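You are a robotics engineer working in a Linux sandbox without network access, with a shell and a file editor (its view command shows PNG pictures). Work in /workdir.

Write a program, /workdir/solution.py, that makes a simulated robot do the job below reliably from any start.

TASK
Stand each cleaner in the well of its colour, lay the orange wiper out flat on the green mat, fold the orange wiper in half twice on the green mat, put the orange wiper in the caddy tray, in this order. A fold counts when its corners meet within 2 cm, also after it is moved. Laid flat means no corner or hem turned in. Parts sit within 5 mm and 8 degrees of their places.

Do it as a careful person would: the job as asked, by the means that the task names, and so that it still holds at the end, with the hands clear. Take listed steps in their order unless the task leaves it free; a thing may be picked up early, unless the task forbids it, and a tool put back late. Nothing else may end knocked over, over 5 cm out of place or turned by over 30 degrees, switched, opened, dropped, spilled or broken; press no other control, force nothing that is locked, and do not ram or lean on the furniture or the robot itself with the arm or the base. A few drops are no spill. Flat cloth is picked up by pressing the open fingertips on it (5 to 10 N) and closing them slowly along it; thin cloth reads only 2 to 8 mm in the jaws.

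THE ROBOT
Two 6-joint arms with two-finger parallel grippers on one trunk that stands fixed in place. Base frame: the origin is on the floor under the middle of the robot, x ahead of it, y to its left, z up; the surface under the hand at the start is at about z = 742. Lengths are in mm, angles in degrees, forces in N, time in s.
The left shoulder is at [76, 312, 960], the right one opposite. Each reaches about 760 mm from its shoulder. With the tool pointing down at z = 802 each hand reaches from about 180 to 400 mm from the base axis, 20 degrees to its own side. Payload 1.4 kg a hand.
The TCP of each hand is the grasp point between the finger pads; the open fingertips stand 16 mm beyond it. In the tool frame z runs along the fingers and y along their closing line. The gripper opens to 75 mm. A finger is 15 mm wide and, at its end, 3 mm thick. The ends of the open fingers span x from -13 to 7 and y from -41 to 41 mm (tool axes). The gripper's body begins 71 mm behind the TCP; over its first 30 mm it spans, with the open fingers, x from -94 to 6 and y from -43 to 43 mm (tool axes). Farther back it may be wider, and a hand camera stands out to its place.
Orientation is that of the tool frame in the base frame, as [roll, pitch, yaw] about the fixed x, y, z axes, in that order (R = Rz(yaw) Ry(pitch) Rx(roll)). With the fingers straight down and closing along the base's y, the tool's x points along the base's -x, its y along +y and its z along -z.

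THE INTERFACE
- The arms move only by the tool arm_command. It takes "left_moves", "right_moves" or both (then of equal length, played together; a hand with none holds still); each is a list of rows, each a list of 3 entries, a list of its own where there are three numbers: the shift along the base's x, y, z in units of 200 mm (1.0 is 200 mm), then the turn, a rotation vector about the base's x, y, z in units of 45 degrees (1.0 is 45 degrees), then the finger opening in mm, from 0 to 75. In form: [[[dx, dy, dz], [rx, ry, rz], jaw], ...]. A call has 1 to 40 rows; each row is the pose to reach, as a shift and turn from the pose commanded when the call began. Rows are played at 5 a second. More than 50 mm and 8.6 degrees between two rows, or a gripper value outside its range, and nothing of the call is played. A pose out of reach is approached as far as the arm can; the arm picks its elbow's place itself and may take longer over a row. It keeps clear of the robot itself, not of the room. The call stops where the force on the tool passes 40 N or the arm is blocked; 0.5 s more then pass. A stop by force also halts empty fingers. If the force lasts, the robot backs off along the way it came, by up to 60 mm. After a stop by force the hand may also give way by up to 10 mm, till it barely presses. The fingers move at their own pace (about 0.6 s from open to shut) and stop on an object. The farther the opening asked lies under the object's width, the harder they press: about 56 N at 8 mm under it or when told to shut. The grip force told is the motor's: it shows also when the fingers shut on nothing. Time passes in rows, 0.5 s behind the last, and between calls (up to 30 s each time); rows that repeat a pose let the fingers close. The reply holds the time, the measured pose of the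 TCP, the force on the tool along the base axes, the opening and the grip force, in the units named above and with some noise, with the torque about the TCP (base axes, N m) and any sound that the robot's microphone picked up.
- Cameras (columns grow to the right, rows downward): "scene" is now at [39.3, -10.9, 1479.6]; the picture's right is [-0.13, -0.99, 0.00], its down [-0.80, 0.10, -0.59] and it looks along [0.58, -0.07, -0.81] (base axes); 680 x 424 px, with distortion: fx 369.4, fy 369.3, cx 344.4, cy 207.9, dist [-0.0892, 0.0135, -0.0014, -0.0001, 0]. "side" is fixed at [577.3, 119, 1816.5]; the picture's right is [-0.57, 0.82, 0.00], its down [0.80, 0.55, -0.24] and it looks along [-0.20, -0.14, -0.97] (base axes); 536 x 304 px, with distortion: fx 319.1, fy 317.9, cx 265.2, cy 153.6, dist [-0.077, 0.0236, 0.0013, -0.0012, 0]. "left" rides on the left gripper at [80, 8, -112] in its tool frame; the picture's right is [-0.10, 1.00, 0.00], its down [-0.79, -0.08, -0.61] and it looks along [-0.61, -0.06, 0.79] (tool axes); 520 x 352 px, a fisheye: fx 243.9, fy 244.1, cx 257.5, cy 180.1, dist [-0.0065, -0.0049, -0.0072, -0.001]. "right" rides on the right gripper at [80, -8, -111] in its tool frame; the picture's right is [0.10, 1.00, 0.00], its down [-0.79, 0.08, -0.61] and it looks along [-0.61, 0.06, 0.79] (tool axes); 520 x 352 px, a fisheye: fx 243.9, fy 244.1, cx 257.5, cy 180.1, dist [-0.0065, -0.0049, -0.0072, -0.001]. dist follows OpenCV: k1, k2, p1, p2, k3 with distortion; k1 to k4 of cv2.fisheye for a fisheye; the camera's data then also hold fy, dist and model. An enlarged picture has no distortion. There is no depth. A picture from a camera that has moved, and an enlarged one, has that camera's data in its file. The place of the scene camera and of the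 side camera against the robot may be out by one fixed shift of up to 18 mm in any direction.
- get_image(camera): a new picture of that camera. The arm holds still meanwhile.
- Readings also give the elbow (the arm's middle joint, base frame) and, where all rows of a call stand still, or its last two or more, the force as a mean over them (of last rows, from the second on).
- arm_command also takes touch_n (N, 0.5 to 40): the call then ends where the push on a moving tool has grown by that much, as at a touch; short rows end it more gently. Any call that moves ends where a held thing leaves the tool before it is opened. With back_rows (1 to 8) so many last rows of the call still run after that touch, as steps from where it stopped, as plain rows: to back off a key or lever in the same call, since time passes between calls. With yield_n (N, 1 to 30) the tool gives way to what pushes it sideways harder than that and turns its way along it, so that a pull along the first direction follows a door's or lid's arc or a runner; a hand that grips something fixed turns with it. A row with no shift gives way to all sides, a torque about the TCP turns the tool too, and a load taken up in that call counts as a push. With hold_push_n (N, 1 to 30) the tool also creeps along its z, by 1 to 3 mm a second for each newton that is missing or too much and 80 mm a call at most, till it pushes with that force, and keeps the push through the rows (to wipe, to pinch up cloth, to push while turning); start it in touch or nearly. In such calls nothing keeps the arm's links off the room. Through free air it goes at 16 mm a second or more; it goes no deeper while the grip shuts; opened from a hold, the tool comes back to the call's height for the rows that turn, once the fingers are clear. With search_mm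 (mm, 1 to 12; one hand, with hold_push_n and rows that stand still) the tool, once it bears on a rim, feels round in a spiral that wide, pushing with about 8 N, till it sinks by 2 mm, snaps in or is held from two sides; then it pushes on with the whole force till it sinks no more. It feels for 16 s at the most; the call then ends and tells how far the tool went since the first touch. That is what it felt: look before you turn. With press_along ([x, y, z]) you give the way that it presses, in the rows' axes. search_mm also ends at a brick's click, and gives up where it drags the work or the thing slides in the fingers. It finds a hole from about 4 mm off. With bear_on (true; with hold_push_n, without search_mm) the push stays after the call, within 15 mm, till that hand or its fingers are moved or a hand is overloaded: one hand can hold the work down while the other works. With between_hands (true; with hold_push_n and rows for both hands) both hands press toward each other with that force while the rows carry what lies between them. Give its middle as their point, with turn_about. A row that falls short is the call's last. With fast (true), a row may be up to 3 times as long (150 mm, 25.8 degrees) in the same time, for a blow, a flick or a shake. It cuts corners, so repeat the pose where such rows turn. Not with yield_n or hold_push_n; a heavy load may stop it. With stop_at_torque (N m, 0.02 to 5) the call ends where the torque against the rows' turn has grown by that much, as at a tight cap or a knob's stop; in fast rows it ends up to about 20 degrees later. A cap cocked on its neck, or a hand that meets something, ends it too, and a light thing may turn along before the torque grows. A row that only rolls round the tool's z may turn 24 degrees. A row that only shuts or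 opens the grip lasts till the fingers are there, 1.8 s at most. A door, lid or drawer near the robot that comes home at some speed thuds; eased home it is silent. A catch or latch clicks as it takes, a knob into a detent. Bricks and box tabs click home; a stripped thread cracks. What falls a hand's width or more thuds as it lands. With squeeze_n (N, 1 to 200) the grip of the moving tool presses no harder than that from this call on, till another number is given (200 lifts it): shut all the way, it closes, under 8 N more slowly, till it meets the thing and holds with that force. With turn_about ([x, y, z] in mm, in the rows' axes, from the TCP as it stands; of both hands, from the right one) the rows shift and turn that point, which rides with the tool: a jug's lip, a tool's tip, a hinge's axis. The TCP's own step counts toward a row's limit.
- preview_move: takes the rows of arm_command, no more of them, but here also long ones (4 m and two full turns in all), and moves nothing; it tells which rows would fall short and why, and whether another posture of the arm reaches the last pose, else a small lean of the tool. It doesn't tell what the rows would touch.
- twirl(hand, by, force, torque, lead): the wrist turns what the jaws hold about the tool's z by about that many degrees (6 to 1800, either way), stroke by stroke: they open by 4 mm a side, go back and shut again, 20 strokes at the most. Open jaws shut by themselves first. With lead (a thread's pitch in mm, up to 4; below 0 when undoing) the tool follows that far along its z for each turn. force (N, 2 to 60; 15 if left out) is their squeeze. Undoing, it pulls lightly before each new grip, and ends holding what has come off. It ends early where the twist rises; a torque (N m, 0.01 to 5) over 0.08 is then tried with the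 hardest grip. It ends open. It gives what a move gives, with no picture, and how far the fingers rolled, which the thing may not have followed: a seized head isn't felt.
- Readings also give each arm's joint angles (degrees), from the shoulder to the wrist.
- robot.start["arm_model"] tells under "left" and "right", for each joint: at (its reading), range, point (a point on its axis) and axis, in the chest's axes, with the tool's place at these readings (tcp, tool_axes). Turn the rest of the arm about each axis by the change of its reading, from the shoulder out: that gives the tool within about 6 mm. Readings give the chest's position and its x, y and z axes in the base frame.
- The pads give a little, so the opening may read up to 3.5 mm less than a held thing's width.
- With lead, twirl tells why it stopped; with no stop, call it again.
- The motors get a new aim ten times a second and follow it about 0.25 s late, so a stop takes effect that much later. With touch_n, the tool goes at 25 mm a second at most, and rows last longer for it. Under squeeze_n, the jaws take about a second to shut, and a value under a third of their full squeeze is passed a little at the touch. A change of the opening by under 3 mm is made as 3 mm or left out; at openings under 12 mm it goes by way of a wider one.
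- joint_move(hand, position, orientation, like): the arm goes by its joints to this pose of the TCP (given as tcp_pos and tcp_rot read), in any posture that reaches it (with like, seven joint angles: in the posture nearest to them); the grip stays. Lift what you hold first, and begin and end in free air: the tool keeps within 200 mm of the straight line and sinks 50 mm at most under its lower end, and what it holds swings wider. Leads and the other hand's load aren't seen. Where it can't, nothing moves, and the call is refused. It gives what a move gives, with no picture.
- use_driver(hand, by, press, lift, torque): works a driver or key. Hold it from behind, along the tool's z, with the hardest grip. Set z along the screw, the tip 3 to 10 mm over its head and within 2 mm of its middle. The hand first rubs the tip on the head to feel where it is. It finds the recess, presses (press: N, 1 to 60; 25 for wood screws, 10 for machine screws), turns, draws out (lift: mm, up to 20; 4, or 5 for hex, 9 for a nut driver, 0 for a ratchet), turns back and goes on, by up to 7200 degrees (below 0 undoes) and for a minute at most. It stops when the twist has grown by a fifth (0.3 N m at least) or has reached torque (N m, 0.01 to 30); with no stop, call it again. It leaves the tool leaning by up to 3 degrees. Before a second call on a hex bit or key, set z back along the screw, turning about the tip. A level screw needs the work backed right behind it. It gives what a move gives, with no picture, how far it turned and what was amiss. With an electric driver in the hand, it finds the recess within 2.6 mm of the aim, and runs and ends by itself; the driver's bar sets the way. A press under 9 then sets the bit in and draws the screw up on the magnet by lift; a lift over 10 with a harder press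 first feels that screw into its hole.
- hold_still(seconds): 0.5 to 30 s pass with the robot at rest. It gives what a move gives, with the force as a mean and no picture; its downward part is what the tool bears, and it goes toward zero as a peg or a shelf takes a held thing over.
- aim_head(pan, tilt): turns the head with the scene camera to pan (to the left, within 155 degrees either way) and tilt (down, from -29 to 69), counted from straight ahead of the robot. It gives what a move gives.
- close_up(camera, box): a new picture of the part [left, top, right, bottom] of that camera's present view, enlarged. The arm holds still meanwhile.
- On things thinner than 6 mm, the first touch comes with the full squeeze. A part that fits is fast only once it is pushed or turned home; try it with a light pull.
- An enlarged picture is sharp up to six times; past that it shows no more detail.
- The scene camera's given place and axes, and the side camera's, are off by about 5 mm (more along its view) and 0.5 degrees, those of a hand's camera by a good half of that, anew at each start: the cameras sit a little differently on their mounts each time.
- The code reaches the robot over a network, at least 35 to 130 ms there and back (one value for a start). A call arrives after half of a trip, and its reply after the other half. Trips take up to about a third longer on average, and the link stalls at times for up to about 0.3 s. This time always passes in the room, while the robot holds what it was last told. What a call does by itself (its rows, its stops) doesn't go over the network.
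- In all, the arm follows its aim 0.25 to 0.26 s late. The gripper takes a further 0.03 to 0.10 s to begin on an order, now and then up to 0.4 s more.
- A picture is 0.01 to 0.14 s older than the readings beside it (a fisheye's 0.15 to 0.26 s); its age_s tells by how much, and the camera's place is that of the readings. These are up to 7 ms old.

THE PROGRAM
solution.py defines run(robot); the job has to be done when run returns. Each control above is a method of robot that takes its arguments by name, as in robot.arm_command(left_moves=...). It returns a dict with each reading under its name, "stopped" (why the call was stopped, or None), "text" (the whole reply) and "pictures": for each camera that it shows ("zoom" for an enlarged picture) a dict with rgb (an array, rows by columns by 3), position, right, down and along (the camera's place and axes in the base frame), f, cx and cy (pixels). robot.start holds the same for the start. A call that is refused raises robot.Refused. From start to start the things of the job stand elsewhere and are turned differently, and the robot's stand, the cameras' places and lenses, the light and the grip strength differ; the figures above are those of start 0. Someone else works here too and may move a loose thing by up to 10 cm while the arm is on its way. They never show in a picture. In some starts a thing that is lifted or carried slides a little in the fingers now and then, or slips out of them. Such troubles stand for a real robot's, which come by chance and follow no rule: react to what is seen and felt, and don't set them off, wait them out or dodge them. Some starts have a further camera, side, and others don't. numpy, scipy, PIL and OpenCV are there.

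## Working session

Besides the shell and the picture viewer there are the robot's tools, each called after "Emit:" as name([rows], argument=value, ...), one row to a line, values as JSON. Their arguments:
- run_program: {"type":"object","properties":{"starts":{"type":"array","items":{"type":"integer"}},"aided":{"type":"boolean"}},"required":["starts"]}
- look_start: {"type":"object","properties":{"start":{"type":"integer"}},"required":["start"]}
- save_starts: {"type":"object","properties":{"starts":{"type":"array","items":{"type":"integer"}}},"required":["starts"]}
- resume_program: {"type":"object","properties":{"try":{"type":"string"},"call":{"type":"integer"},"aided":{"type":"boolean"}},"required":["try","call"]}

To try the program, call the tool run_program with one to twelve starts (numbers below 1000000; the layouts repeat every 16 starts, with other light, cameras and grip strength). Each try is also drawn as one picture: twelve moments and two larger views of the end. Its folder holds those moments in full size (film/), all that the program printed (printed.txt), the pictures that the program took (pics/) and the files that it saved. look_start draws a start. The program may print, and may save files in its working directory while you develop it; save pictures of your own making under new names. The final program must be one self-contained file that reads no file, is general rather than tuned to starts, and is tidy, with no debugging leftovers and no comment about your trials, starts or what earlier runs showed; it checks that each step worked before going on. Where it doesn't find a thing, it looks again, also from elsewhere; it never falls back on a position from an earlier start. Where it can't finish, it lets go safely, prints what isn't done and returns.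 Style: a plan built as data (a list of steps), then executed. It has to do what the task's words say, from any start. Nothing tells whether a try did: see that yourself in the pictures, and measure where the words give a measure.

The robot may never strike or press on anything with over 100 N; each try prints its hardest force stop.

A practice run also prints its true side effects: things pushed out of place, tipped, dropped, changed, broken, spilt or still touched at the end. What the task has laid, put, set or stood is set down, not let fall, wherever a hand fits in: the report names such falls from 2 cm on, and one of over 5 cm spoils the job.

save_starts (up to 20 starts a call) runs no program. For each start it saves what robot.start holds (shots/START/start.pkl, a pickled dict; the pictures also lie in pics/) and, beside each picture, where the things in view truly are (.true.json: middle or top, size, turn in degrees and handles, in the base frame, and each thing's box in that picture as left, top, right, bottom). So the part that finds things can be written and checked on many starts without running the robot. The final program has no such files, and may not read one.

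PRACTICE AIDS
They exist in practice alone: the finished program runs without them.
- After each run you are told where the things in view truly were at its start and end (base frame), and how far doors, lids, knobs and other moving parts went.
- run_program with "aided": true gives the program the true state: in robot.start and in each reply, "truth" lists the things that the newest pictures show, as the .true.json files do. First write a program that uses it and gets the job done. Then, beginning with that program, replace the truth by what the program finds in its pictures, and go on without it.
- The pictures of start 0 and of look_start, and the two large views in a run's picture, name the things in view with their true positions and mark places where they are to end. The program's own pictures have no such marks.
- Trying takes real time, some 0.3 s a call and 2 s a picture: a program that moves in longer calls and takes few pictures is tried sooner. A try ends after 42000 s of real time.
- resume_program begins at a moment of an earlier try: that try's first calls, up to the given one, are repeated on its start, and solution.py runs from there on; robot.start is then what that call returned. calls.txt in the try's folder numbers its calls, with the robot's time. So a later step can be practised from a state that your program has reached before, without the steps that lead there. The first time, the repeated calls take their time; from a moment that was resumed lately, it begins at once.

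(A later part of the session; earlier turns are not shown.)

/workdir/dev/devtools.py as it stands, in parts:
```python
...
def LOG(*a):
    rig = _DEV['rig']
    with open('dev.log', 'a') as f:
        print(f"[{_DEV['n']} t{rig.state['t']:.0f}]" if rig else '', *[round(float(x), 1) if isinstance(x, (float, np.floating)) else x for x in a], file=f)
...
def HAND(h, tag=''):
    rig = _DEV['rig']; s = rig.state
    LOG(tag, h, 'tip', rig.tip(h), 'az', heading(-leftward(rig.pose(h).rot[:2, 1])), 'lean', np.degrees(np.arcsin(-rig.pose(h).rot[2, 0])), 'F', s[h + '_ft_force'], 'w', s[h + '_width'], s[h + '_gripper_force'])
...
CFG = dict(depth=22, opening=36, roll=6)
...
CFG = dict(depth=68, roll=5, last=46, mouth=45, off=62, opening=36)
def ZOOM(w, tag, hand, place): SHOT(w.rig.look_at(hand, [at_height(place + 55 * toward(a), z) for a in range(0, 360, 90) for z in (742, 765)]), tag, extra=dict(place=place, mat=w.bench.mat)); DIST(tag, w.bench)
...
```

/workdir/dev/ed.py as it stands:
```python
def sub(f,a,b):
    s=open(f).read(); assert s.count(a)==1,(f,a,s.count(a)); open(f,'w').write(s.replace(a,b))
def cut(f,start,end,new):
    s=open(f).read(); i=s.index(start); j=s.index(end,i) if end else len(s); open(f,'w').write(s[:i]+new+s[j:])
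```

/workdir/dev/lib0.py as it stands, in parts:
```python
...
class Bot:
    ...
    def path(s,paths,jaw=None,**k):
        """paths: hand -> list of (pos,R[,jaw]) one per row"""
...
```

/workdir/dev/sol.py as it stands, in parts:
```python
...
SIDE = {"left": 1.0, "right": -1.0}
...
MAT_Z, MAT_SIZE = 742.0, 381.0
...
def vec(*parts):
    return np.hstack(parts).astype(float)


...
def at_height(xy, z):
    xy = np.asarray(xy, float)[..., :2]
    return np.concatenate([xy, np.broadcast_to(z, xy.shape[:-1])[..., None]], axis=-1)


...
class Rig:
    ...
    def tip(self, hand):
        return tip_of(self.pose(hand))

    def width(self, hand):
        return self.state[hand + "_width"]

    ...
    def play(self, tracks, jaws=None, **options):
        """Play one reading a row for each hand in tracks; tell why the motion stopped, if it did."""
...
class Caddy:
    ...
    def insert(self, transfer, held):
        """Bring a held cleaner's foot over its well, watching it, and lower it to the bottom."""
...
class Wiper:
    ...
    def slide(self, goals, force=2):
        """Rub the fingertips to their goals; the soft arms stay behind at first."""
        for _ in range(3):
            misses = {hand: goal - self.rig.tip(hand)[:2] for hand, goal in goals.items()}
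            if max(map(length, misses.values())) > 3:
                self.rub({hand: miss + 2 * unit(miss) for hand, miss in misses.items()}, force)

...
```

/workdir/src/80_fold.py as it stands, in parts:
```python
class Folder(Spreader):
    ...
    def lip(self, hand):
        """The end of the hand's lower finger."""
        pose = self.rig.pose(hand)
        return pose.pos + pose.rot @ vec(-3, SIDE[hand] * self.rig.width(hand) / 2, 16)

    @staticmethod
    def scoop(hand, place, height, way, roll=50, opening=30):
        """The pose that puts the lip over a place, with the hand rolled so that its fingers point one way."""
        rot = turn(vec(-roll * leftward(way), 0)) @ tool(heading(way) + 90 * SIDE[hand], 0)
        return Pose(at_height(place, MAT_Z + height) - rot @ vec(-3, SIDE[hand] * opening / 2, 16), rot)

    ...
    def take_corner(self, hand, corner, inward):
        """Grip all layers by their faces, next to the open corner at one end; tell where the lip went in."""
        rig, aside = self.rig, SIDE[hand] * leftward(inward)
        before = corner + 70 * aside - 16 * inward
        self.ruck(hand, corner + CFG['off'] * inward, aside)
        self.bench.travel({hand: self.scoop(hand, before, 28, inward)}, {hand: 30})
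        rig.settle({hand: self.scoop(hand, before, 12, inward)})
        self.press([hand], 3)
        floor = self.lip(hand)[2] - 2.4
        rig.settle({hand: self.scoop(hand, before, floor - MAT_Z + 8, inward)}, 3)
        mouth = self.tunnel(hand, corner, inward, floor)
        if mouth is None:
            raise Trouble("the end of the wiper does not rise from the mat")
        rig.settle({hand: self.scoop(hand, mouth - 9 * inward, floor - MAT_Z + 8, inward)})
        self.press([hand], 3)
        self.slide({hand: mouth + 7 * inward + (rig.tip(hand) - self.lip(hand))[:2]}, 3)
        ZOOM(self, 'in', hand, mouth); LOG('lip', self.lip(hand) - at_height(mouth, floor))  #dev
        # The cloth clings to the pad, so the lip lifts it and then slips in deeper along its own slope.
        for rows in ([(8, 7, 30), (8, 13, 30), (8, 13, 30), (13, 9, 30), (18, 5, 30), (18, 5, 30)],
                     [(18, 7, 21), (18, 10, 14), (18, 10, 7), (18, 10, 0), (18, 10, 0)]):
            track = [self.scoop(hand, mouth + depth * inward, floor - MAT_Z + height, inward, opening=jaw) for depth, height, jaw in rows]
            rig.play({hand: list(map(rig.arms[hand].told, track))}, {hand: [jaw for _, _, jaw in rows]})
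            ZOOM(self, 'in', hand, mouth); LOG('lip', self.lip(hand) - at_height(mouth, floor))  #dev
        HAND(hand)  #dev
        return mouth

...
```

```bash
cd /workdir && cat src/70_spread.py && cat dev/devtools.py && cat dev/expX.py dev/expU.py dev/expW.py dev/setup.py dev/last.sh build.sh
```

```text
class Spreader(Wiper):
    """Opening the crumpled wiper and laying it out flat."""

    HEM = (0, 2.5, 1.5)  # a held hem bends over the fingertips, but buckles if the hand leans or swivels

    def __init__(self, bench):
        super().__init__(bench)
        self.last_held, self.shares, self.mishaps, self.top_only, self.stroked = [], [0.0], 0, False, True

    def target(self):
        """The place on the mat for the flat wiper, where both hands can work on it."""
        y = self.bench.mat[1]
        return vec(np.interp(y, (-245, -150), (384, 392)), np.clip(-110, y - 25, y + 33))

    def drag(self, shape):
        """Lift the wiper by one end and draw it across the mat, so that a corner trails behind."""
        rig, (_, y) = self.rig, self.bench.mat
        free = (np.min([length(shape.points - place) for place in self.last_held], axis=0) if self.last_held
                else length(shape.points - shape.middle) - 0.5 * np.maximum(shape.points[:, 0] - shape.middle[0], 0))
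        k = np.argmax(free + 0.3 * np.clip(shape.bend, 0, 90) - 2 * np.maximum(215 - shape.points[:, 0], 0)
                      - 2 * np.maximum(shape.points[:, 1] - y - 170, 0))
        hold = Hold(shape[k] + (45 if shape.turning(5)[k] > 50 else 22) * shape.inward(k), heading(shape.inward(k)) - 90, 60)
        if not self.pinch(self.stances({"right": hold})):
            self.last_held = [hold.spot]
            raise Trouble("the fingers have missed the wiper")
        way = 1 if len(self.last_held) == 1 and self.last_held[0][1] < y - 200 else -1
        lane = y - 75 + (np.clip(-130 - y, 0, 80) if way < 0 else 0)
        path = [at_height(rig.tip("right"), 950)] + [vec(345, lane + way * along, MAT_Z + height) for along, height in
                                                     ((-245, 420), (-135, 365), (232, 40), (245, 18))]
        legs = [{"right": Pose(tip, tool(azimuth_of(rig.pose("right")), 0))} for tip in path]
        self.lead(legs[:2], 36)
        self.lead(legs[2:], 36)
        self.last_held = [rig.tip("right")[:2]]
        self.let_go(["right"])

    def hold_at(self, shape, k, end, way):
        """How to take, at point k, the stretch of the outline that runs from there one way to another point."""
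        square, play, bend = heading(shape[end] - shape[k]) + 90 * way, 10 if shape.share > 0.62 else 25, shape.bend[k]
        k += way * (16 if bend > 40 else 12 if bend < -10 else 0)
        inward = square + np.clip(wrap(heading(shape[k + 16 * way] - shape[k]) + 90 * way - square), -play, play)
        if self.top_only and bend < 115:
            return Hold(shape[k] + 34 * toward(inward), inward - 90, 25, 52, sweep=1)
        spot = shape[k] + 14 * toward(inward)
        return Hold(spot + [np.clip(240 - spot[0], 0, 16), 0], inward - 90, play, 52, sweep=1, roll=3)

    def hems(self, shape):
        """Stretches of the outline that may be one hem, as worth, first point, last point and way; the best first."""
        def freedom(k):
            return min([240] + [length(shape[k] - place) for place in self.last_held])

        found = []
        for (k, flaw), way in itertools.product(shape.corners(), (1, -1)):
            end, worth = shape.straight_from(k, way)
            skew = abs(wrap(heading(shape[end] - shape[k]) - 90, 180))
            found.append((0.3 * worth + 0.22 * freedom(k) + 0.12 * freedom(end) - flaw - 0.15 * skew, k, end, way))
        if shape.share > 0.62:
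            ends = shape.ends(0)
            sides = shape[np.roll(ends, -1)] - shape[ends]
            for k, end, side, opposite in zip(ends, np.roll(ends, -1), sides, np.roll(sides, 2, axis=0)):
                found.append((length(side - opposite) / 2 - 0.2 * abs(wrap(heading(side) + 90))
                              + 0.5 * min(max(freedom(k), freedom(end)), 180), k, end, 1))
        return sorted(found, reverse=True)

    def pair(self, shape):
        """Stances at both ends of a hem that the hands can get at squarely, or None."""
        best = 45, None
        for worth, k, end, way in self.hems(shape):
            holds = dict(zip(HANDS, sorted([self.hold_at(shape, k, end, way), self.hold_at(shape, end, k, -way)],
                                           key=lambda hold: -hold.spot @ toward(115))))
            left, span = holds["left"], holds["right"].spot - holds["left"].spot
            way = 1 if toward(left.azimuth) @ span > 0 else -1
            holds["left"] = left._replace(azimuth=left.azimuth + 90 - 90 * way, sweep=way, period=360)
            if worth > best[0] and length(span) > 95:
                with contextlib.suppress(Trouble):
                    stances = self.stances(holds)
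                    worth -= sum(0.6 * max(abs(wrap(azimuth_of(stances[hand].pose) - hold.azimuth, hold.period)) - hold.play, 0)
                                 for hand, hold in holds.items())
                    if worth > best[0]:
                        best = worth, stances
        if best[1]: LOG('PAIR', best[0]); MARK([tip_of(s.pose)[:2] for s in best[1].values()])  #dev
        return best[1]

    def stretch(self):
        """Draw the hands apart till the cloth between them is taut; tell how far apart they are then."""
        rig = self.rig
        for rows in (8, 20, 20):
            before = rig.tip("right")
            rig.stand({"right": [0] * rows}, hold_push_n=3, press_along=unit(at_height(before - rig.tip("left"), 0)).tolist())
            gap = length(rig.tip("right") - rig.tip("left"))
            LOG('stretch', length(rig.tip("right") - before), 'gap', gap)  #dev
            if not self.holds():
                raise Trouble("the wiper has slipped out of the fingers")
            if length(rig.tip("right") - before) < 2.2 * rows or gap > 380:
                break
        return gap

    def lay(self, stances):
        """Take the wiper up with both hands, let it hang open and draw it onto the mat, away from the robot."""
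        rig, target = self.rig, self.target()
        if not self.pinch(stances):
            raise Trouble("the fingers have missed the wiper")
        span = rig.tip("left") - rig.tip("right")
        azimuths = {hand: azimuth_of(rig.pose(hand)) + wrap(90 - heading(span)) for hand in HANDS}
        leans = {hand: lean_of(rig.pose(hand)) for hand in HANDS}
        square = {"left": -88, "right": 88 if azimuths["right"] > -10 else -88}

        def leg(x, height, tilt=0, over=0.7):
            """A hand that gripped askew has to be askew the other way when the wiper has turned over."""
            y = target[1] + max(100 - gap / 2, 0)
            skews = {hand: over * np.clip(wrap(azimuths[hand] - 90, 180), -30, 30) for hand in HANDS}
            return {hand: Pose(vec(x, y + SIDE[hand] * gap / 2, MAT_Z + height),
                               turn([0, tilt, 0]) @ tool(square[hand] - skews[hand], leans[hand]))
                    for hand in HANDS}

        def drop():
            return np.hypot(258, max(240 - gap, 0))

        gap = length(span) - 3
        self.lead([{hand: Pose(at_height(rig.tip(hand), MAT_Z + 120), rig.pose(hand).rot) for hand in HANDS},
                   leg(330, drop() + 40, over=0)], 36, self.HEM)
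        if gap < WIPER_SIZE - 80:
            gap = self.stretch() - 5
        JAWS(self, 'hang')  #dev
        end = target[0] + (108 if gap < 280 else 60)
        self.lead([leg(205, drop() + 15, over=0)], 25, self.HEM)
        rig.wait(0.8)
        CURTAIN(self, 'near')  #dev
        self.lead([leg(250, drop() - 15, over=0), leg(end - 14, 45, 10), leg(end, 14, 5)], 26, self.HEM)
        CURTAIN(self, 'low')  #dev
        self.last_held = [rig.tip(hand)[:2] for hand in HANDS]
        rig.stand(dict.fromkeys(HANDS, [12, 24]))
        JAWS(self, 'open')  #dev
        self.lead([leg(end + 46, 7, -8), leg(end + 46, 50, -8)], 10)
        JAWS(self, 'ploughed')  #dev
        self.bench.park(*HANDS)
        self.stroked = False

    def strokes(self, shape):
        """A hand and its stance for each blunt corner of a nearly flat wiper."""
        corners, found = shape.quad(0), []
        for corner, least, hands in zip(corners, (11, 4, 4, 11), (HANDS[::-1], HANDS[::-1], HANDS, HANDS)):
            cut, inward = length(shape.nearest(corner) - corner), unit(corners.mean(axis=0) - corner)
            hold = Hold(corner + 31 * inward, heading(inward) - 90, 12, 74, sweep=1, roll=-1.5)
            if least < cut < 40:
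                found += [(hand, stance) for hand in hands if (stance := self.stance(hand, hold))][:1]
        return found

    def stroke(self, hand, stance):
        """Hold the wiper down with one finger, and smooth a corner outward with the other."""
        self.hover({hand: Stance(shifted(stance.pose, 0.86 * stance.shift), 10, 0)}, 16)
        self.press([hand], 5)
        HAND(hand, f'stroke {tip_of(stance.pose) + .86 * stance.shift}')  #dev
        shares = np.minimum(np.arange(1, 11) / 8, 1)
        self.bear({hand: [shifted(self.rig.reading(hand), -0.86 * share * stance.shift) for share in shares]}, 5,
                  {hand: 10 + shares * (stance.opening - 10)})
        PEEK(self, 'stroke', hand)  #dev
        self.raise_hands([hand], 45)
        self.bench.park(hand)

    def is_flat(self):
        """Each pinch leaves a crease, so the corners may be a little blunter after each try at a nearly flat wiper."""
        shape = self.outline()
        corners = shape.quad(0)
        hems = np.roll(corners, -1, axis=0) - corners
        flaw = max(300 * (0.99 - shape.share), *length(shape.nearest(corners) - corners) + [0, 2, 2, 0])
        LOG('sides', length(hems), 'cuts', length(shape.nearest(corners) - corners), 'flaw', flaw)  #dev
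        return (flaw < min(9.5 + sum(share > 0.9 for share in self.shares), 24) and abs(heading(hems[0] - hems[2])) < 15
                and abs(shape.points - self.bench.mat).max() < MAT_SIZE / 2 + 25 and (self.stroked or not self.strokes(shape)))

    def spread(self):
        """Make one move that brings the wiper nearer to lying flat."""
        shape = self.outline()
        strokes = self.strokes(shape) if shape.share > 0.8 and not self.stroked else []
        self.stroked = True
        if strokes:
            TAG('stroke')  #dev
            for hand, stance in strokes:
                self.stroke(hand, stance)
            return
        # A finger that comes from outside takes all layers. Where that got no farther, both come down on the top one.
        self.top_only = not self.top_only and len(self.last_held) == 2 and shape.share < min(self.shares[-1] + 0.05, 0.82)
        LOG('top only', self.top_only)  #dev
        stances = self.last_held and self.mishaps < 2 and self.pair(shape)
        TAG('lay' if stances else 'drag')  #dev
        self.mishaps += 1
        if stances:
            self.lay(stances)
        else:
            self.drag(shape)
        self.shares.append(shape.share)
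        self.mishaps = 0


# ================================================================ DEV ONLY
import pickle as _pickle, time as _time, os as _os
from PIL import Image as _Image
np.set_printoptions(precision=1, suppress=True, linewidth=200)
_DEV = dict(n=0, rig=None, t0=_time.time(), pics=0)
def LOG(*a):
    rig = _DEV['rig']
    with open('dev.log', 'a') as f:
        print(f"[{_DEV['n']} t{rig.state['t']:.0f}]" if rig else '', *[round(float(x), 1) if isinstance(x, (float, np.floating)) else x for x in a], file=f)
def TRUTH(name):
    return _DEV.setdefault('truth', {}).get(name)
def CLOTH(tag=''):
    t = TRUTH('orange wiper')
    if t: LOG(tag, 'CLOTH', np.array(t['own_corners']).astype(int).tolist(), 'top', t['top_z'], 'open', str(t['lies_open']))
    return t
def HAND(h, tag=''):
    rig = _DEV['rig']; s = rig.state
    LOG(tag, h, 'tip', rig.tip(h), 'az', heading(-leftward(rig.pose(h).rot[:2, 1])), 'lean', np.degrees(np.arcsin(-rig.pose(h).rot[2, 0])), 'F', s[h + '_ft_force'], 'w', s[h + '_width'], s[h + '_gripper_force'])
def SHOT(pic, tag, marks=(), lines=(), extra=None):
    _os.makedirs('my', exist_ok=True); _DEV['pics'] += 1
    name = f"my/{_DEV['pics']:03d}_{tag}"
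    im = np.ascontiguousarray(pic.rgb.copy())
    for l in lines:
        cv2.polylines(im, [np.int32(pic.pixels(l).round())], False, (0, 255, 255), 1)
    for m in marks:
        cv2.drawMarker(im, tuple(int(v) for v in pic.pixels(np.asarray(m, float)).round()), (0, 0, 255), cv2.MARKER_CROSS, 9, 1)
    _Image.fromarray(im).save(name + '.jpg', quality=88)
    rig = _DEV['rig']
    _pickle.dump(dict(pic={k: v for k, v in pic.__dict__.items() if k != 'rgb'}, png=cv2.imencode('.png', pic.rgb)[1], truth=dict(_DEV.get('truth', {})), n=_DEV['n'],
                      poses={h: tuple(rig.pose(h)) for h in HANDS}, widths={h: rig.width(h) for h in HANDS}, extra=_plain(extra)), open(name + '.pkl', 'wb'))
def TAG(t): _DEV['tag'] = t
def TC(bench): return np.array(TRUTH('orange wiper')['own_corners']) + vec(bench.mat - TRUTH('green mat')['top'][:2], 0)
def DIST(tag, bench):
    t = TRUTH('orange wiper')
    if not t: return
    c = TC(bench); LOG(tag, 'C', c.round().astype(int).tolist(), 'd', [int(length(c[i] - c[j])) for i, j in ((0, 1), (1, 2), (2, 3), (3, 0), (0, 2), (1, 3))], 'top', t['top_z'], 'open', str(t['lies_open']))
def SEEN(w, picture, shape):
    tag = _DEV.pop('tag', 'look')
    SHOT(picture, tag, marks=TC(w.bench) if TRUTH('orange wiper') else [], extra=dict(border=shape.points, mat=w.bench.mat, yaw=w.bench.mat_yaw))
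    DIST(f'== {tag} {shape.share:.3f}', w.bench)
def PEEK(w, tag, hand): SHOT(w.rig.look(hand), tag); DIST(tag, w.bench); HAND(hand)
def ARCH(w, tag, a, u):
    SHOT(w.rig.look('right'), tag, extra=dict(a=a, u=u)); HAND('right', tag)
    if TRUTH('orange wiper'): LOG('   rel', ((TC(w.bench) - w.rig.tip('right')) @ np.array([vec(u, 0), vec(leftward(u), 0), UP]).T).round().astype(int).tolist(), 'top', _DEV['top'])
def FLAPS(w, a, u):
    if TRUTH('orange wiper'): _DEV['top'] = (TC(w.bench)[:, :2] - a) @ leftward(u) > 0; LOG('flaps', (TC(w.bench)[:, :2] - a) @ leftward(u))
def EDGE(): return 3 + 3 * (START % 2)
def LIMIT(w):
    if w.rig.state['t'] > _DEV.get('limit', 1e9): raise RuntimeError('time limit')
def _plain(x):
    if isinstance(x, dict): return {k: _plain(v) for k, v in x.items()}
    if isinstance(x, (list, tuple)): return [_plain(v) for v in x]
    if isinstance(x, Picture): return _plain(x.__dict__)
    return x
def KEEP(name, data): _pickle.dump(_plain(data), open(name + '.pkl', 'wb'))
START = int(_os.getcwd().split('start')[-1].split('_')[0]) if 'start' in _os.getcwd() else 0
_call = Rig.call
def _devcall(self, control, **k):
    _DEV['rig'] = self
    for t in self.state.get('truth', []): _DEV.setdefault('truth', {})[t['name']] = t
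    r = _call(self, control, **k); _DEV['n'] += 1
    for t in r.get('truth', []): _DEV.setdefault('truth', {})[t['name']] = t
    if r.get('stopped'): LOG('  stop:', r['stopped'][:150])
    known = ('t:', 'left_', 'right_', 'left joints allow', 'right joints allow', 'chest', 'head pan', 'taken', 'stopped', 'stops so far')
    odd = [l for l in r['text'].split('\n') if l and not l.startswith(known) and 'it has an f' not in l]
    if odd: LOG('  text:', ' | '.join(odd)[:300])
    return r
Rig.call = _devcall
def MARK(spots):
    import glob
    f = sorted(glob.glob('my/*.pkl'))[-1]; d = _pickle.load(open(f, 'rb')); d['extra']['spots'] = [np.array(s) for s in spots]; _pickle.dump(d, open(f, 'wb'))
def ERR(bench, cleaner, rod):
    t = TRUTH(cleaner.name); m = TRUTH('green mat')
    if not (t and m and rod): return ''
    return f"err {rod.top + rod.axis * cleaner.height / 2 - t['centre'] - vec(bench.mat - m['top'][:2], 0)} tilt {t['tilt']}"
def DEPTH(): return 44
def JAWS(w, tag):
    DIST(tag, w.bench); LOG('   tips', [w.rig.tip(h) for h in HANDS], [w.rig.width(h) for h in HANDS])
    if _DEV.get('jaws'): SHOT(w.rig.look_at('right', w.rig.tip('right') + 80 * np.vstack([np.eye(3), -np.eye(3)])), 'j' + tag)
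def ALONG(shape=None):
    if shape: _DEV['along'] = 48 if START % 2 and shape.share > .8 else 32
    return _DEV['along']
_play = Rig.play
def _devplay(self, tracks, jaws=None, **options):
    bench = _DEV.get('bench')
    if bench:
        for h, track in tracks.items():
            c = min((self.arms[h].clearance(q, gripper_points(self.jaw[h]), [t]), k, tip_of(q).round().tolist()) for q in map(self.arms[h].true, track[::-2]) for k, t in bench.things.items() if 'shoulder' not in k)
            if c[0] < 14: LOG('  near', h, *c)
    return _play(self, tracks, jaws, **options)
Rig.play = _devplay
def CORNERS(w, place, u):
    if TRUTH('orange wiper'): return ((TC(w.bench) - at_height(place, MAT_Z)) @ np.array([vec(u, 0), vec(leftward(u), 0), UP]).T).round().astype(int).tolist()
def JAWS(w, tag):
    if _DEV.get('jaws'): SHOT(w.rig.look('right'), 'j' + tag); DIST(tag, w.bench); LOG('   tips', [w.rig.tip(h) for h in HANDS], [w.rig.width(h) for h in HANDS])
def SPLAY(): return 8 * (START % 2)
def CURTAIN(w, tag):
    if w.shares[-1] < .5: return
    t = np.array([w.rig.tip(h) for h in HANDS]); m = t.mean(0)
    SHOT(w.rig.look_at('scene', [m + [dx, dy, 0] for dx in (-60, 60) for dy in (-170, 170)] + [at_height(m + [-90 if tag == 'near' else -300, 0, 0], 742)]), 'c' + tag); DIST(tag, w.bench)
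    LOG('   dirs', [np.degrees(np.arcsin(w.rig.pose(h).rot[:2, 2])).round() for h in HANDS], [round(azimuth_of(w.rig.pose(h))) for h in HANDS], t.round().tolist())
def BEGIN(step):
    n = step.action.__name__
    if _DEV['rig'] and _DEV['rig'].state['t'] > _DEV.get('limit', 1e9) and n == 'spread': raise Trouble('time limit')
    if n == 'fold_once': LOG('FLAT')
    _DEV['after'] = dict(fold_once='half', fold_again='quarter').get(n)
def SEEN(w, picture, shape):
    tag = _DEV.pop('tag', 'look')
    if _DEV.get('after'): TAG(_DEV.pop('after'))
    SHOT(picture, tag, marks=TC(w.bench) if TRUTH('orange wiper') else [], extra=dict(border=shape.points, mat=w.bench.mat, yaw=w.bench.mat_yaw))
    DIST(f'== {tag} {shape.share:.3f}', w.bench)
    if tag in ('half', 'quarter'):
        q = shape.quad(0)
        for k in ((0, 3) if tag == 'half' else (3,)): SHOT(w.rig.look_at('scene', at_height(q[k] + 45 * toward(np.arange(4) * 90), 745)), tag + f'_zoom{k}', extra=dict(q=q, mat=w.bench.mat))
CFG = dict(depth=22, opening=36, roll=6)
def VIEW(w, tag, place=None): SHOT(w.rig.look_at('scene', at_height((vec(350, w.bench.mat[1]) if place is None else place + [-20, -50]) + (200 if place is None else 150) * toward(np.arange(4) * 90), 760)), tag, marks=TC(w.bench)); DIST(tag, w.bench)
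CFG = dict(depth=68, roll=5, last=46, mouth=45, off=62, opening=36)
def ZOOM(w, tag, hand, place): SHOT(w.rig.look_at(hand, [at_height(place + 55 * toward(a), z) for a in range(0, 360, 90) for z in (742, 765)]), tag, extra=dict(place=place, mat=w.bench.mat)); DIST(tag, w.bench)
CFG.update(mouth=26, side=16, lifts=2)
CFG.update(side=5, roll=8, push=24, more=14, lift=14)
CFG.update(side=9, roll=10, push=24, gap=5, opening=24, off=16)
CFG.update(side=7, roll=5.5, push=16, gap=5, opening=42, off=16)
CFG.update(side=7, roll=8.5, push=17, gap=5, opening=31, off=14)

def run2(robot):
    rig, bench, _ = restore(robot, f'/workdir/runs/071_start{START}'); w = Folder(bench)
    w.fold_again(); TAG('quarter'); w.is_quarter()

def run2(robot):
    rig, bench, _ = setup(robot); _DEV['limit'] = rig.state['t'] + 560
    steps = plan(rig)[4:]; steps[0].action.__self__.bench = bench
    LOG('LEFT', [s.name for s in execute(steps)])

def run2(robot):
    rig, bench, _ = restore(robot, f'/workdir/runs/059_start{START}'); w = Folder(bench)
    w.fold_once(); TAG('half'); w.is_half()
    w.fold_again(); TAG('quarter'); w.is_quarter()
    w.stow(); w.is_stowed()

def furnish(bench):
    for name, (ahead, left, half, top) in bench.NEIGHBOURS.items(): bench.things[name] = Block(bench.on_mat(ahead, left), 0, half, TABLE_Z, top)
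    for c in CLEANERS: bench.things['seat ' + c.name] = Post(bench.on_mat(64, 327 + c.seat), c.radius, 744 + c.height)
    bench.things.pop('caddy', None); bench.tray = bench.on_mat(-66, 325), 0
    for name, (ahead, left, half, top) in Caddy.PARTS.items(): bench.things[name] = Block(bench.on_mat(64 + ahead, 327 + left), 0, half, TABLE_Z, top)

def setup(robot):
    rig = Rig(robot); bench = Bench(rig); w = Wiper(bench)
    if 'green mat' not in _DEV.get('truth', {}):
        for t in robot.start.get('truth', []): _DEV.setdefault('truth', {})[t['name']] = t
    bench.park(*HANDS); bench.find_mat(); LOG('mat', bench.mat, bench.mat_yaw, rig.scene_error.pos, TRUTH('green mat')['top'])
    d = bench.mat - TRUTH('green mat')['top'][:2]
    furnish(bench)
    for n in ('contact cleaner can', 'alcohol bottle', 'swab tube', 'grease pen'):
        t = TRUTH(n)
        if t: bench.things[n] = Post(vec(t['centre'][:2]) + d, t['size'][0] / 2, t['foot_top_z'][1])
    for h in HANDS: bench.true_arm(h)
    save(rig, bench)
    return rig, bench, w

def save(rig, bench):
    _pickle.dump(dict(errors={h: rig.arms[h].errors for h in HANDS}, scene=tuple(rig.scene_error), mat=bench.mat, yaw=bench.mat_yaw, things={k: (type(v).__name__, tuple(v)) for k, v in bench.things.items()}, truth=_DEV['truth']), open('state.pkl', 'wb'))

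def restore(robot, folder):
    for cam in ('scene', 'left', 'right'):
        r = robot.get_image(camera=cam); robot.start.setdefault('pictures', {})[cam] = r['pictures'][cam]
        robot.start.update({k: v for k, v in r.items() if k != 'pictures'})
    rig = Rig(robot); bench = Bench(rig); w = Wiper(bench); s = _pickle.load(open(folder + '/state.pkl', 'rb'))
    for h in HANDS: rig.arms[h].errors = s['errors'][h]
    rig.scene_error = Pose(*s['scene']); bench.mat, bench.mat_yaw = s['mat'], s['yaw']; _DEV['truth'] = s['truth']; _DEV['rig'] = rig
    bench.things = {k: globals()[n](*v) for k, (n, v) in s['things'].items()}; furnish(bench)
    return rig, bench, w

def run(robot):
    try: run2(robot)
    except Trouble as e:
        LOG('TROUBLE', e)
        for h in HANDS: HAND(h, 'end')
    except Exception:
        import traceback; LOG('CRASH', traceback.format_exc()); print('CRASH')
#!/bin/bash
cd /workdir; R=$(ls -d runs/* | tail -1); echo $R; cut -c1-190 $R/dev.log | grep -v "flaps\|== look"; rm -f v/m.png; python mont.py v/m.png ${1:-4} ${2:-0.6} $(ls $R/my/*.jpg | grep -v "${3:-look}")
#!/bin/bash
# ./build.sh [extra files appended]  -> solution.py ; also dev/sol.py (sources only, importable)
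cd /workdir; cat src/*.py > dev/sol.py; cat src/*.py "$@" > solution.py; python3 -c "import ast;ast.parse(open('solution.py').read())"
```

```bash
cd /workdir && cat src/10_geometry.py src/20_rig.py
```

```text
"""Stand four cleaners in their wells, then spread, fold and stow a wiper.

Lengths are in mm and angles in degrees. Places are given in a frame that is
the robot's base frame as the scene camera sees it, levelled on the green mat.
"""
import contextlib
import functools
import itertools
from collections import namedtuple

import cv2
import numpy as np
from scipy import ndimage, optimize
from scipy.spatial import KDTree
from scipy.spatial.transform import Rotation

HANDS = ("left", "right")
OTHER = {"left": "right", "right": "left"}
SIDE = {"left": 1.0, "right": -1.0}
UP = np.array([0.0, 0.0, 1.0])

MAT_Z, MAT_SIZE = 742.0, 381.0
TABLE_Z = 740.0
WIPER_SIZE = 296.0
FINGERTIP = np.array([0.0, 0.0, 14.0])

Pose = namedtuple("Pose", "pos rot")


class Trouble(Exception):
    """A step did not work out."""


# ---------------------------------------------------------------- geometry

def vec(*parts):
    return np.hstack(parts).astype(float)


def length(v):
    return np.linalg.norm(v, axis=-1)


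def unit(v):
    return v / np.maximum(length(v), 1e-9)[..., None]


def heading(v):
    return np.degrees(np.arctan2(v[..., 1], v[..., 0]))


def toward(angle):
    angle = np.radians(angle)
    return np.stack([np.cos(angle), np.sin(angle)], axis=-1)


def leftward(v):
    return np.stack([-v[..., 1], v[..., 0]], axis=-1)


def wrap(angle, period=360.0):
    return (angle + period / 2) % period - period / 2


def at_height(xy, z):
    xy = np.asarray(xy, float)[..., :2]
    return np.concatenate([xy, np.broadcast_to(z, xy.shape[:-1])[..., None]], axis=-1)


def turn(rotvec):
    shape = np.shape(rotvec)[:-1] + (3, 3)
    return Rotation.from_rotvec(np.reshape(rotvec, (-1, 3)), degrees=True).as_matrix().reshape(shape)


def turn_between(start, end):
    return Rotation.from_matrix(end @ start.T).as_rotvec(degrees=True)


def tool(azimuth, lean):
    """Tool axes with a level closing line and the fingers leaning toward azimuth."""
    angles = np.stack(np.broadcast_arrays(azimuth, np.negative(lean)), axis=-1)
    return Rotation.from_euler("ZY", angles, degrees=True).as_matrix() * [-1.0, 1.0, -1.0]


def azimuth_of(pose):
    return heading(-leftward(pose.rot[:2, 1]))


def lean_of(pose):
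    return np.degrees(np.arcsin(-pose.rot[2, 0]))


def tip_pose(point, rot):
    """The pose that puts the fingertips at a point."""
    return Pose(point - rot @ FINGERTIP, rot)


def tip_of(pose):
    return pose.pos + pose.rot @ FINGERTIP


def stacked(poses):
    return Pose(*map(np.array, zip(*poses)))


def shifted(pose, shift):
    return Pose(pose.pos + shift, pose.rot)


def between(start, end, share):
    return Pose(start.pos + share * (end.pos - start.pos),
                turn(share * turn_between(start.rot, end.rot)) @ start.rot)


# --------------------------------------------------------- arm and gripper

class Arm:
    """The joints of one arm, and how far the hand truly lies from its readings."""

    LIMITS = np.array([[-110.0, -60, 26, -88, -70, -118], [110, 118, 170, 88, 70, 118]])
    WRIST, MOTOR = vec(44.0, 0.0, 166.3), 42.0  # from the wrist to the TCP; the radius of the wrist's motor
    SAG = vec(0, 0.065, 0.1, 0.25, 0.7, 0)  # degrees for each N m that a joint bears
    # The errors are: six joint zeros, shift and tilt of the base, turn and shift of the camera.
    USUAL_ERRORS = vec(0, -0.6, 0.3, np.zeros(6), 0.1, -0.7, np.zeros(6))
    ERROR_SPREAD = vec(0.5, 0.5, 0.5, 1.3, 1.5, 3, 5, 5, 5, 0.2, 0.3, 0.3, 0.3, 0.3, 2.8, 2.8, 2.8)

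    def __init__(self, hand):
        self.base = vec(60, 300 * SIDE[hand], 960)
        self.errors = self.USUAL_ERRORS

    def lower(self, by):
        """Take note that the hand is truly lower than was thought."""
        self.errors = self.errors - by * np.eye(len(self.errors))[8]

    def bearing(self, point):
        return heading(point[..., :2] - self.base[:2])

    def angles(self, pose):
        """Joint angles, from the base to the wrist, for one pose or an array of them."""
        upper_arm, forearm = 264.0, np.hypot(245.0, 60.0)
        wrist = pose.pos - pose.rot @ self.WRIST - self.base
        swing = heading(wrist)
        hand = turn(-np.multiply.outer(swing, UP)) @ pose.rot * [-1, 1, -1]
        pitch = np.arctan2(hand[..., 0, 2], hand[..., 2, 2])
        out = length(wrist[..., :2]) - 20.0 + 74.0 * np.sin(pitch)
        rise = wrist[..., 2] + 74.0 * np.cos(pitch)
        bend = np.arccos(np.clip((out ** 2 + rise ** 2 - upper_arm ** 2 - forearm ** 2)
                                 / (2 * upper_arm * forearm), -1, 1))
        shoulder = np.arctan2(out, rise) - np.arctan2(forearm * np.sin(bend), upper_arm + forearm * np.cos(bend))
        elbow = bend + np.arctan2(60.0, 245.0)
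        return np.degrees(np.stack([np.radians(swing), shoulder, elbow, pitch + np.pi - shoulder - elbow,
                                    -np.arcsin(np.clip(hand[..., 1, 2], -1, 1)),
                                    np.arctan2(hand[..., 1, 0], hand[..., 1, 1])], axis=-1))

    def links(self, angles):
        """Axis and place of each joint, and the pose of the tool."""
        axes, places, place, rot = [], [], self.base, np.eye(3)
        chain = ((2, (20, 0, 0)), (1, (0, 0, 264)), (1, (-60, 0, 245)),
                 (1, (0, 0, -74)), (0, (0, 0, 0)), (2, (-44, 0, -166.3)))
        for angle, (axis, link) in zip(angles - [0, 0, 0, 180, 0, 0], chain):
            axes.append(rot[:, axis])
            places.append(place)
            rot = rot @ turn(angle * np.eye(3)[axis])
            place = place + rot @ link
        return np.array(axes), np.array(places), Pose(place, rot * [-1, 1, -1])

    def slack(self, angles):
        """How far the joints stand from their readings."""
        axes, places, pose = self.links(angles)
        centres = np.vstack([(places[1:4] + places[2:5]) / 2,
                             places[4] + [[0, 0, 30], [15, 0, 90]] @ pose.rot.T])
        moments = np.cross(centres - places[:, None], -0.00981 * UP) * vec(1.2, 1.0, 0.4, 0.4, 0.7)[:, None]
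        return self.errors[:6] + self.SAG * np.triu(np.einsum("jmk,jk->jm", moments, axes), -1).sum(axis=1)

    def true(self, read):
        angles, tilt = self.angles(read), turn(vec(self.errors[9:11], 0))
        pose = self.links(angles + self.slack(angles))[2]
        return Pose(self.base + self.errors[6:9] + tilt @ (pose.pos - self.base), tilt @ pose.rot)

    def true_angles(self, pose):
        tilt = turn(vec(self.errors[9:11], 0))
        return self.angles(Pose(self.base + (pose.pos - self.base - self.errors[6:9]) @ tilt, tilt.T @ pose.rot))

    def told(self, pose):
        """What the arm has to read for the hand to be truly at this pose."""
        angles = self.true_angles(pose)
        return self.links(angles - self.slack(angles))[2]

    def room(self, pose):
        """Degrees left to the nearest joint limit; below 0 if out of reach."""
        angles = self.true_angles(pose) - self.errors[:6]
        return np.minimum(angles - self.LIMITS[0], self.LIMITS[1] - angles).min(axis=-1)

    def motor(self, pose):
        """The middle of the motor that stands out from the wrist, for one pose or an array of them."""
        wrist = pose.pos - pose.rot @ self.WRIST
        return wrist + 70 * unit(np.cross(pose.rot[..., 2], at_height(leftward(wrist[..., :2] - self.base[:2]), 0)))

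    def limbs(self, pose):
        """The upper arm, the forearm and the wrist, as obstacles to the other hand."""
        joints, motor = self.links(self.true_angles(pose))[1], self.motor(pose)
        return [Link(joints[1], joints[2], 60.0), Link(joints[2], joints[3], 55.0),
                Link(joints[3], motor, self.MOTOR), Link(joints[4], motor, self.MOTOR)]

    def clearance(self, pose, points, obstacles):
        """The least distance from points of the tool, and from the wrist's motor, to the obstacles."""
        motor = self.motor(pose)
        return np.min([clearance(pose, points, obstacles)]
                      + [thing.distance(motor) - self.MOTOR for thing in obstacles if not isinstance(thing, Wall)], axis=0)

    def camera(self, read, mount):
        """The true pose of a camera that is said to sit at mount in the tool frame."""
        pose = self.true(read)
        return Pose(pose.pos + pose.rot @ (mount.pos + self.errors[14:]),
                    pose.rot @ turn(self.errors[11:14]) @ mount.rot)

    def swing_to(self, start, end, draw):
        """Poses on the way that turns all joints evenly, with the hand drawn in on the way by draw."""
        first, last = self.angles(start), self.angles(end)
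        poses = []
        for share in np.linspace(0, 1, 21)[1:-1]:
            pose = self.links(first + (last - first) * share)[2]
            poses.append(shifted(pose, vec(-draw * np.sin(np.pi * share) * toward(self.bearing(pose.pos)), 0)))
        return poses + [end]


def gripper_points(opening):
    """Points on the surface of the hand, in the tool frame."""
    points = []
    for z, back, thick in ((15, -8, 3), (5, -13, 4), (-5, -21, 7), (-16, -30, 10), (-28, -41, 15),
                           (-39, -55, 22), (-48, -72, 29), (-55, -95, 31), (-70, -95, 31)):
        for x in np.linspace(back, 7, 2 + int(-back / 14)):
            points += [(x, side * (opening / 2 + out), z)
                       for side in (-1, 1) for out in np.linspace(0, thick, 2 + thick // 16)]
    points += itertools.product(np.linspace(-94, 6, 8), np.linspace(-46, 46, 7), (-64, -88))
    for z in (-105, -125, -145, -170, -200, -240):
        points += [(*(vec(-44, 0) + 32 * toward(angle)), z) for angle in range(0, 360, 30)]
    points += itertools.product(range(0, 70, 16), (-9, 9), [-126])
    points += itertools.product((75, 106), (-22, 0, 22), (-108, -141))
    return np.array(points, float)


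class Post(namedtuple("Post", "centre radius top")):
    """An upright cylinder that stands on the table."""

    def distance(self, points):
        flat = np.sqrt((points[..., 0] - self.centre[0]) ** 2 + (points[..., 1] - self.centre[1]) ** 2)
        return outside(flat - self.radius, points[..., 2] - self.top)


class Block(namedtuple("Block", "centre yaw half bottom top")):
    """An upright box."""

    def distance(self, points):
        (cos, sin), x, y = toward(self.yaw), points[..., 0] - self.centre[0], points[..., 1] - self.centre[1]
        flat = outside(abs(x * cos + y * sin) - self.half[0], abs(y * cos - x * sin) - self.half[1])
        return outside(flat, np.maximum(points[..., 2] - self.top, self.bottom - points[..., 2]))


class Wall(namedtuple("Wall", "point normal")):
    """An upright plane; the free side is the one that the normal points to."""

    def distance(self, points):
        return (points[..., :2] - self.point) @ self.normal


class Link(namedtuple("Link", "start end radius")):
    """A rod with round ends."""

    def distance(self, points):
        along = self.end - self.start
        share = np.clip((points - self.start) @ along / (along @ along), 0, 1)
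        return length(points - self.start - share[..., None] * along) - self.radius


class Cloud(KDTree):
    """A thing that is known by points on its surface."""

    def distance(self, points):
        return self.query(points, distance_upper_bound=90)[0].clip(max=90) - 8


def walls_between(tips):
    """For each hand, a wall half way to the other hand's fingertips, if that hand is at work too."""
    return {hand: [Wall((tip + tips[OTHER[hand]])[:2] / 2, unit((tip - tips[OTHER[hand]])[:2]))]
            if len(tips) > 1 else [] for hand, tip in tips.items()}


def outside(a, b):
    return np.sqrt(np.maximum(a, 0) ** 2 + np.maximum(b, 0) ** 2) + np.minimum(np.maximum(a, b), 0)


def placed(pose, points):
    """Where points of the tool are, for one pose or an array of them."""
    return points @ np.swapaxes(pose.rot, -1, -2) + pose.pos[..., None, :]


def clearance(pose, points, obstacles):
    """The least distance from points of the tool to the obstacles, for one pose or an array of them."""
    cloud = placed(pose, points)
    return np.min([thing.distance(cloud).min(axis=-1) for thing in obstacles], axis=0)


ROBOT_BODY = {"shelf": Block(vec(0, 0), 0.0, (173.0, 410.0), 800.0, 868.0),
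              "left shoulder": Post(vec(60, 300), 76.0, 1030.0), "right shoulder": Post(vec(60, -300), 76.0, 1030.0)}
TABLE = Block(vec(0, 0), 0.0, (2000.0, 2000.0), 0.0, MAT_Z)


# ------------------------------------------------------- cameras and motion

class Picture:
    """A picture together with the place and lens of its camera."""

    def __init__(self, data):
        self.rgb = data["rgb"]
        self.pos = np.array(data["position"], float)
        axes = np.array([data["right"], data["down"], data["along"]], float).T
        self.rot = Rotation.from_matrix(axes).as_matrix()
        self.lens = np.array([[data["f"], 0, data["cx"]], [0, data.get("fy", data["f"]), data["cy"]], [0, 0, 1.0]])
        self.dist = np.array(data["dist"], float) if "dist" in data else np.zeros(5)
        self.fisheye = data.get("model") == "fisheye"
        self.size = vec(self.rgb.shape[1], self.rgb.shape[0])

    def pixels(self, points):
        x, y, z = np.moveaxis((np.asarray(points, float) - self.pos) @ self.rot, -1, 0)
        if self.fisheye:
            off = np.maximum(np.hypot(x, y), 1e-9)
            angle = np.minimum(np.arctan2(off, z), 1.3)
            scale = angle * np.polyval(vec(self.dist[::-1], 1), angle ** 2) / off
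            x, y = x * scale, y * scale
        else:
            k1, k2, p1, p2, k3 = self.dist
            x, y = x / np.maximum(z, 1e-3), y / np.maximum(z, 1e-3)
            r2 = x * x + y * y
            scale = np.polyval([k3, k2, k1, 1], np.minimum(r2, 2.5))
            x, y = (x * scale + 2 * p1 * x * y + p2 * (r2 + 2 * x * x),
                    y * scale + 2 * p2 * x * y + p1 * (r2 + 2 * y * y))
        return np.stack([x, y], axis=-1) * self.lens.diagonal()[:2] + self.lens[:2, 2]

    def rays(self, pixels):
        pixels = np.asarray(pixels, float)
        flat = pixels.reshape(-1, 1, 2)
        if not len(flat):
            return np.zeros((0, 3))
        if self.fisheye:
            plane = cv2.fisheye.undistortPoints(flat, self.lens, self.dist)
        else:
            plane = cv2.undistortPointsIter(flat, self.lens, self.dist, None, None, (3, 20, 1e-6))
        return unit(at_height(plane.reshape(pixels.shape), 1.0)) @ self.rot.T

    def places(self, pixels, z):
        """Where the rays through these pixels come down to height z."""
        return strike(self.pos, self.rays(pixels), z)

    def inside(self, pixels, margin=0):
        return np.all((pixels >= margin) & (pixels <= self.size - 1 - margin), axis=-1)


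def strike(origin, rays, z):
    return origin[:2] + rays[..., :2] * ((z - origin[2]) / np.minimum(rays[..., 2], -1e-3))[..., None]


def sample(image, pixels):
    """Interpolated values of an image at any array of pixel places."""
    if image.ndim == 3:
        return np.stack([sample(image[..., k], pixels) for k in range(image.shape[2])], axis=-1)
    return ndimage.map_coordinates(image, [pixels[..., 1], pixels[..., 0]], np.float32, order=1, mode="nearest")


class Rig:
    """The robot, with the corrections found for its arms and its scene camera."""

    def __init__(self, robot):
        self.robot = robot
        self.state = dict(robot.start)
        self.arms = {hand: Arm(hand) for hand in HANDS}
        self.jaw = {hand: min(75.0, self.width(hand)) for hand in HANDS}
        self.scene_error = Pose(np.zeros(3), np.eye(3))
        self.lenses = dict(robot.start["pictures"])
        self.mounts = {hand: self.mount(hand, Picture(self.lenses[hand])) for hand in HANDS}

    def call(self, control, **arguments):
        try:
            reply = getattr(self.robot, control)(**arguments)
        except self.robot.Refused as refusal:
            raise Trouble(f"{control} was refused: {refusal}") from None
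        self.state.update(reply)
        return reply

    def reading(self, hand):
        return Pose(vec(self.state[hand + "_tcp_pos"]),
                    Rotation.from_euler("xyz", self.state[hand + "_tcp_rot"], degrees=True).as_matrix())

    def pose(self, hand):
        return self.arms[hand].true(self.reading(hand))

    def tip(self, hand):
        return tip_of(self.pose(hand))

    def width(self, hand):
        return self.state[hand + "_width"]

    def mount(self, hand, picture):
        read = self.reading(hand)
        return Pose((picture.pos - read.pos) @ read.rot, read.rot.T @ picture.rot)

    def placed(self, camera, data):
        picture = Picture(data)
        if camera == "scene":
            picture.pos, picture.rot = picture.pos + self.scene_error.pos, self.scene_error.rot @ picture.rot
        else:
            picture.pos, picture.rot = self.arms[camera].camera(self.reading(camera), self.mount(camera, picture))
        return picture

    def look(self, camera):
        self.lenses[camera] = self.call("get_image", camera=camera)["pictures"][camera]
        return self.placed(camera, self.lenses[camera])

    def view(self, camera):
        """The geometry of a camera's whole view as it is now, without a new picture."""
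        picture = self.placed(camera, self.lenses[camera])
        if camera != "scene":
            picture.pos, picture.rot = self.arms[camera].camera(self.reading(camera), self.mounts[camera])
        return picture

    def look_at(self, camera, points):
        """An enlarged picture that takes in these points."""
        view = self.view(camera)
        pixels = np.clip(view.pixels(points).reshape(-1, 2), 0, view.size)
        middle = (pixels.min(axis=0) + pixels.max(axis=0)) / 2
        half = np.minimum(np.maximum(np.ptp(pixels, axis=0) / 2 + 2, view.size / 12), view.size / 2)
        middle = np.clip(middle, half, view.size - half)
        box = [int(edge) for edge in vec(middle - half, middle + half)]
        return self.placed(camera, self.call("close_up", camera=camera, box=box)["pictures"]["zoom"])

    def wait(self, seconds):
        self.call("hold_still", seconds=seconds)

    def play(self, tracks, jaws=None, **options):
        """Play one reading a row for each hand in tracks; tell why the motion stopped, if it did."""
        count = len(next(iter(tracks.values())))
        openings = {hand: np.broadcast_to((jaws or {}).get(hand, self.jaw[hand]), count) for hand in tracks}
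        origins, done = {hand: self.reading(hand) for hand in tracks}, 0
        while done < count:
            rows = {hand: np.array([[(pose.pos - origins[hand].pos) / 200, turn_between(origins[hand].rot, pose.rot) / 45]
                                    for pose in track[done:done + 40]]) for hand, track in tracks.items()}
            # A call holds 40 rows at most, and its turn is kept well under half a circle.
            take = min(np.argmax(np.append(length(part[:, 1]) > 2.2, True)) for part in rows.values())
            stopped = self.call("arm_command", **options, **{
                hand + "_moves": [row.tolist() + [float(jaw)] for row, jaw in zip(part[:take], openings[hand][done:])]
                for hand, part in rows.items()})["stopped"]
            done += take
            origins = {hand: track[done - 1] for hand, track in tracks.items()}
            self.jaw.update({hand: float(openings[hand][done - 1]) for hand in tracks})
            if stopped:
                return stopped
            for hand, goal in origins.items():
                if "hold_push_n" not in options and length(self.reading(hand).pos - goal.pos) > 38:
                    return f"the {hand} hand fell short"
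        return None

    def try_move(self, routes, step=44.0, jaws=None, **options):
        """Lead the hands through their waypoints together, at up to step mm a row; tell why they stopped early."""
        routes = {hand: [self.reading(hand)] + [self.arms[hand].told(pose) for pose in
                                                (route if isinstance(route, list) else [route])]
                  for hand, route in routes.items()}
        legs = np.max([[max(length(b.pos - a.pos) / step, length(turn_between(a.rot, b.rot)) / 7.4, 1e-3)
                        for a, b in zip(route, route[1:])] for route in routes.values()], axis=0)
        ends = np.cumsum(vec(0, legs))
        pace = np.ones(int(np.ceil(ends[-1])) + (1 if ends[-1] > 2 else 0))
        pace[[0, -1]] = 0.5 if ends[-1] > 2 else 1.0
        marks = np.interp(np.cumsum(pace) / pace.sum() * ends[-1], ends, np.arange(len(ends)))
        leg = np.minimum(marks.astype(int), len(legs) - 1)
        tracks = {hand: [between(route[k], route[k + 1], mark - k) for k, mark in zip(leg, marks)]
                  for hand, route in routes.items()}
        return self.play(tracks, jaws, **options)

    def move(self, routes, step=44.0, jaws=None, **options):
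        stopped = self.try_move(routes, step, jaws, **options)
        if stopped:
            raise Trouble(f"a move ended early: {stopped}")

    def nudge(self, hand, pose):
        """Make a short move and let the hand come to rest."""
        start, goal = self.reading(hand), self.arms[hand].told(pose)
        count = 1 + int(max(length(goal.pos - start.pos) / 8, length(turn_between(start.rot, goal.rot)) / 4))
        stopped = self.play({hand: [between(start, goal, (k + 1) / count) for k in range(count)] + [goal]})
        if stopped:
            raise Trouble(f"a move ended early: {stopped}")

    def settle(self, poses, within=1.5):
        """Correct the hands till they rest at these poses."""
        for _ in range(4):
            if max(length(tip_of(pose) - self.tip(hand)) for hand, pose in poses.items()) < within:
                return
            self.move(poses, step=15)

    def stand(self, jaws, **options):
        """Play rows that stand still; jaws holds each hand's openings, one a row."""
        return self.play({hand: [self.reading(hand)] * len(row) for hand, row in jaws.items()}, jaws, **options)
```

```bash
cd /workdir && cat dev/ed.py && python - <<'E'
import sys; sys.path.insert(0,'dev')
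from ed import *
f='src/80_fold.py'
sub(f,"vec(-3, SIDE[hand] * self.rig.width(hand) / 2, 16)","vec(0, SIDE[hand] * self.rig.width(hand) / 2, 16)")
sub(f,"vec(-3, SIDE[hand] * opening / 2, 16), rot)","vec(0, SIDE[hand] * opening / 2, 16), rot)")
sub(f,"def scoop(hand, place, height, way, roll=50, opening=30):","def scoop(hand, place, height, way, roll=55, opening=30):")
cut(f,"        self.slide({hand: mouth + 7 * inward","        HAND(hand)  #dev\n        return mouth",'''        self.slide({hand: mouth + CFG['rub'] * inward + (rig.tip(hand) - self.lip(hand))[:2]}, 3)
        ZOOM(self, 'in', hand, mouth); LOG('lip', self.lip(hand) - at_height(mouth, floor))  #dev
        # The cloth clings to the pad, so the lip lifts it and then slips in deeper along its own slope.
        for rows in CFG['rows']:
            track = [self.scoop(hand, mouth + depth * inward, floor - MAT_Z + height, inward, opening=jaw) for depth, height, jaw in rows]
            rig.play({hand: list(map(rig.arms[hand].told, track))}, {hand: [jaw for _, _, jaw in rows]})
            ZOOM(self, 'in', hand, mouth); LOG('lip', self.lip(hand) - at_height(mouth, floor))  #dev
''')
E
grep -n "HAND(hand)  #dev" -A2 src/80_fold.py
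cat >> dev/devtools.py <<'E'
CFG.update(side=7, roll=7.5, push=19, gap=5, opening=31, off=14, rub=8, rows=[[(10, 5, 30), (12, 8, 30), (13, 9, 24)], [(13, 9, 17), (13, 10, 11), (13, 10, 6), (13, 10, 0), (13, 10, 0)]])
E
./build.sh dev/devtools.py dev/setup.py dev/expX.py
```

```text
def sub(f,a,b):
    s=open(f).read(); assert s.count(a)==1,(f,a,s.count(a)); open(f,'w').write(s.replace(a,b))
def cut(f,start,end,new):
    s=open(f).read(); i=s.index(start); j=s.index(end,i) if end else len(s); open(f,'w').write(s[:i]+new+s[j:])
129:        HAND(hand)  #dev
130-        return mouth
131-
```

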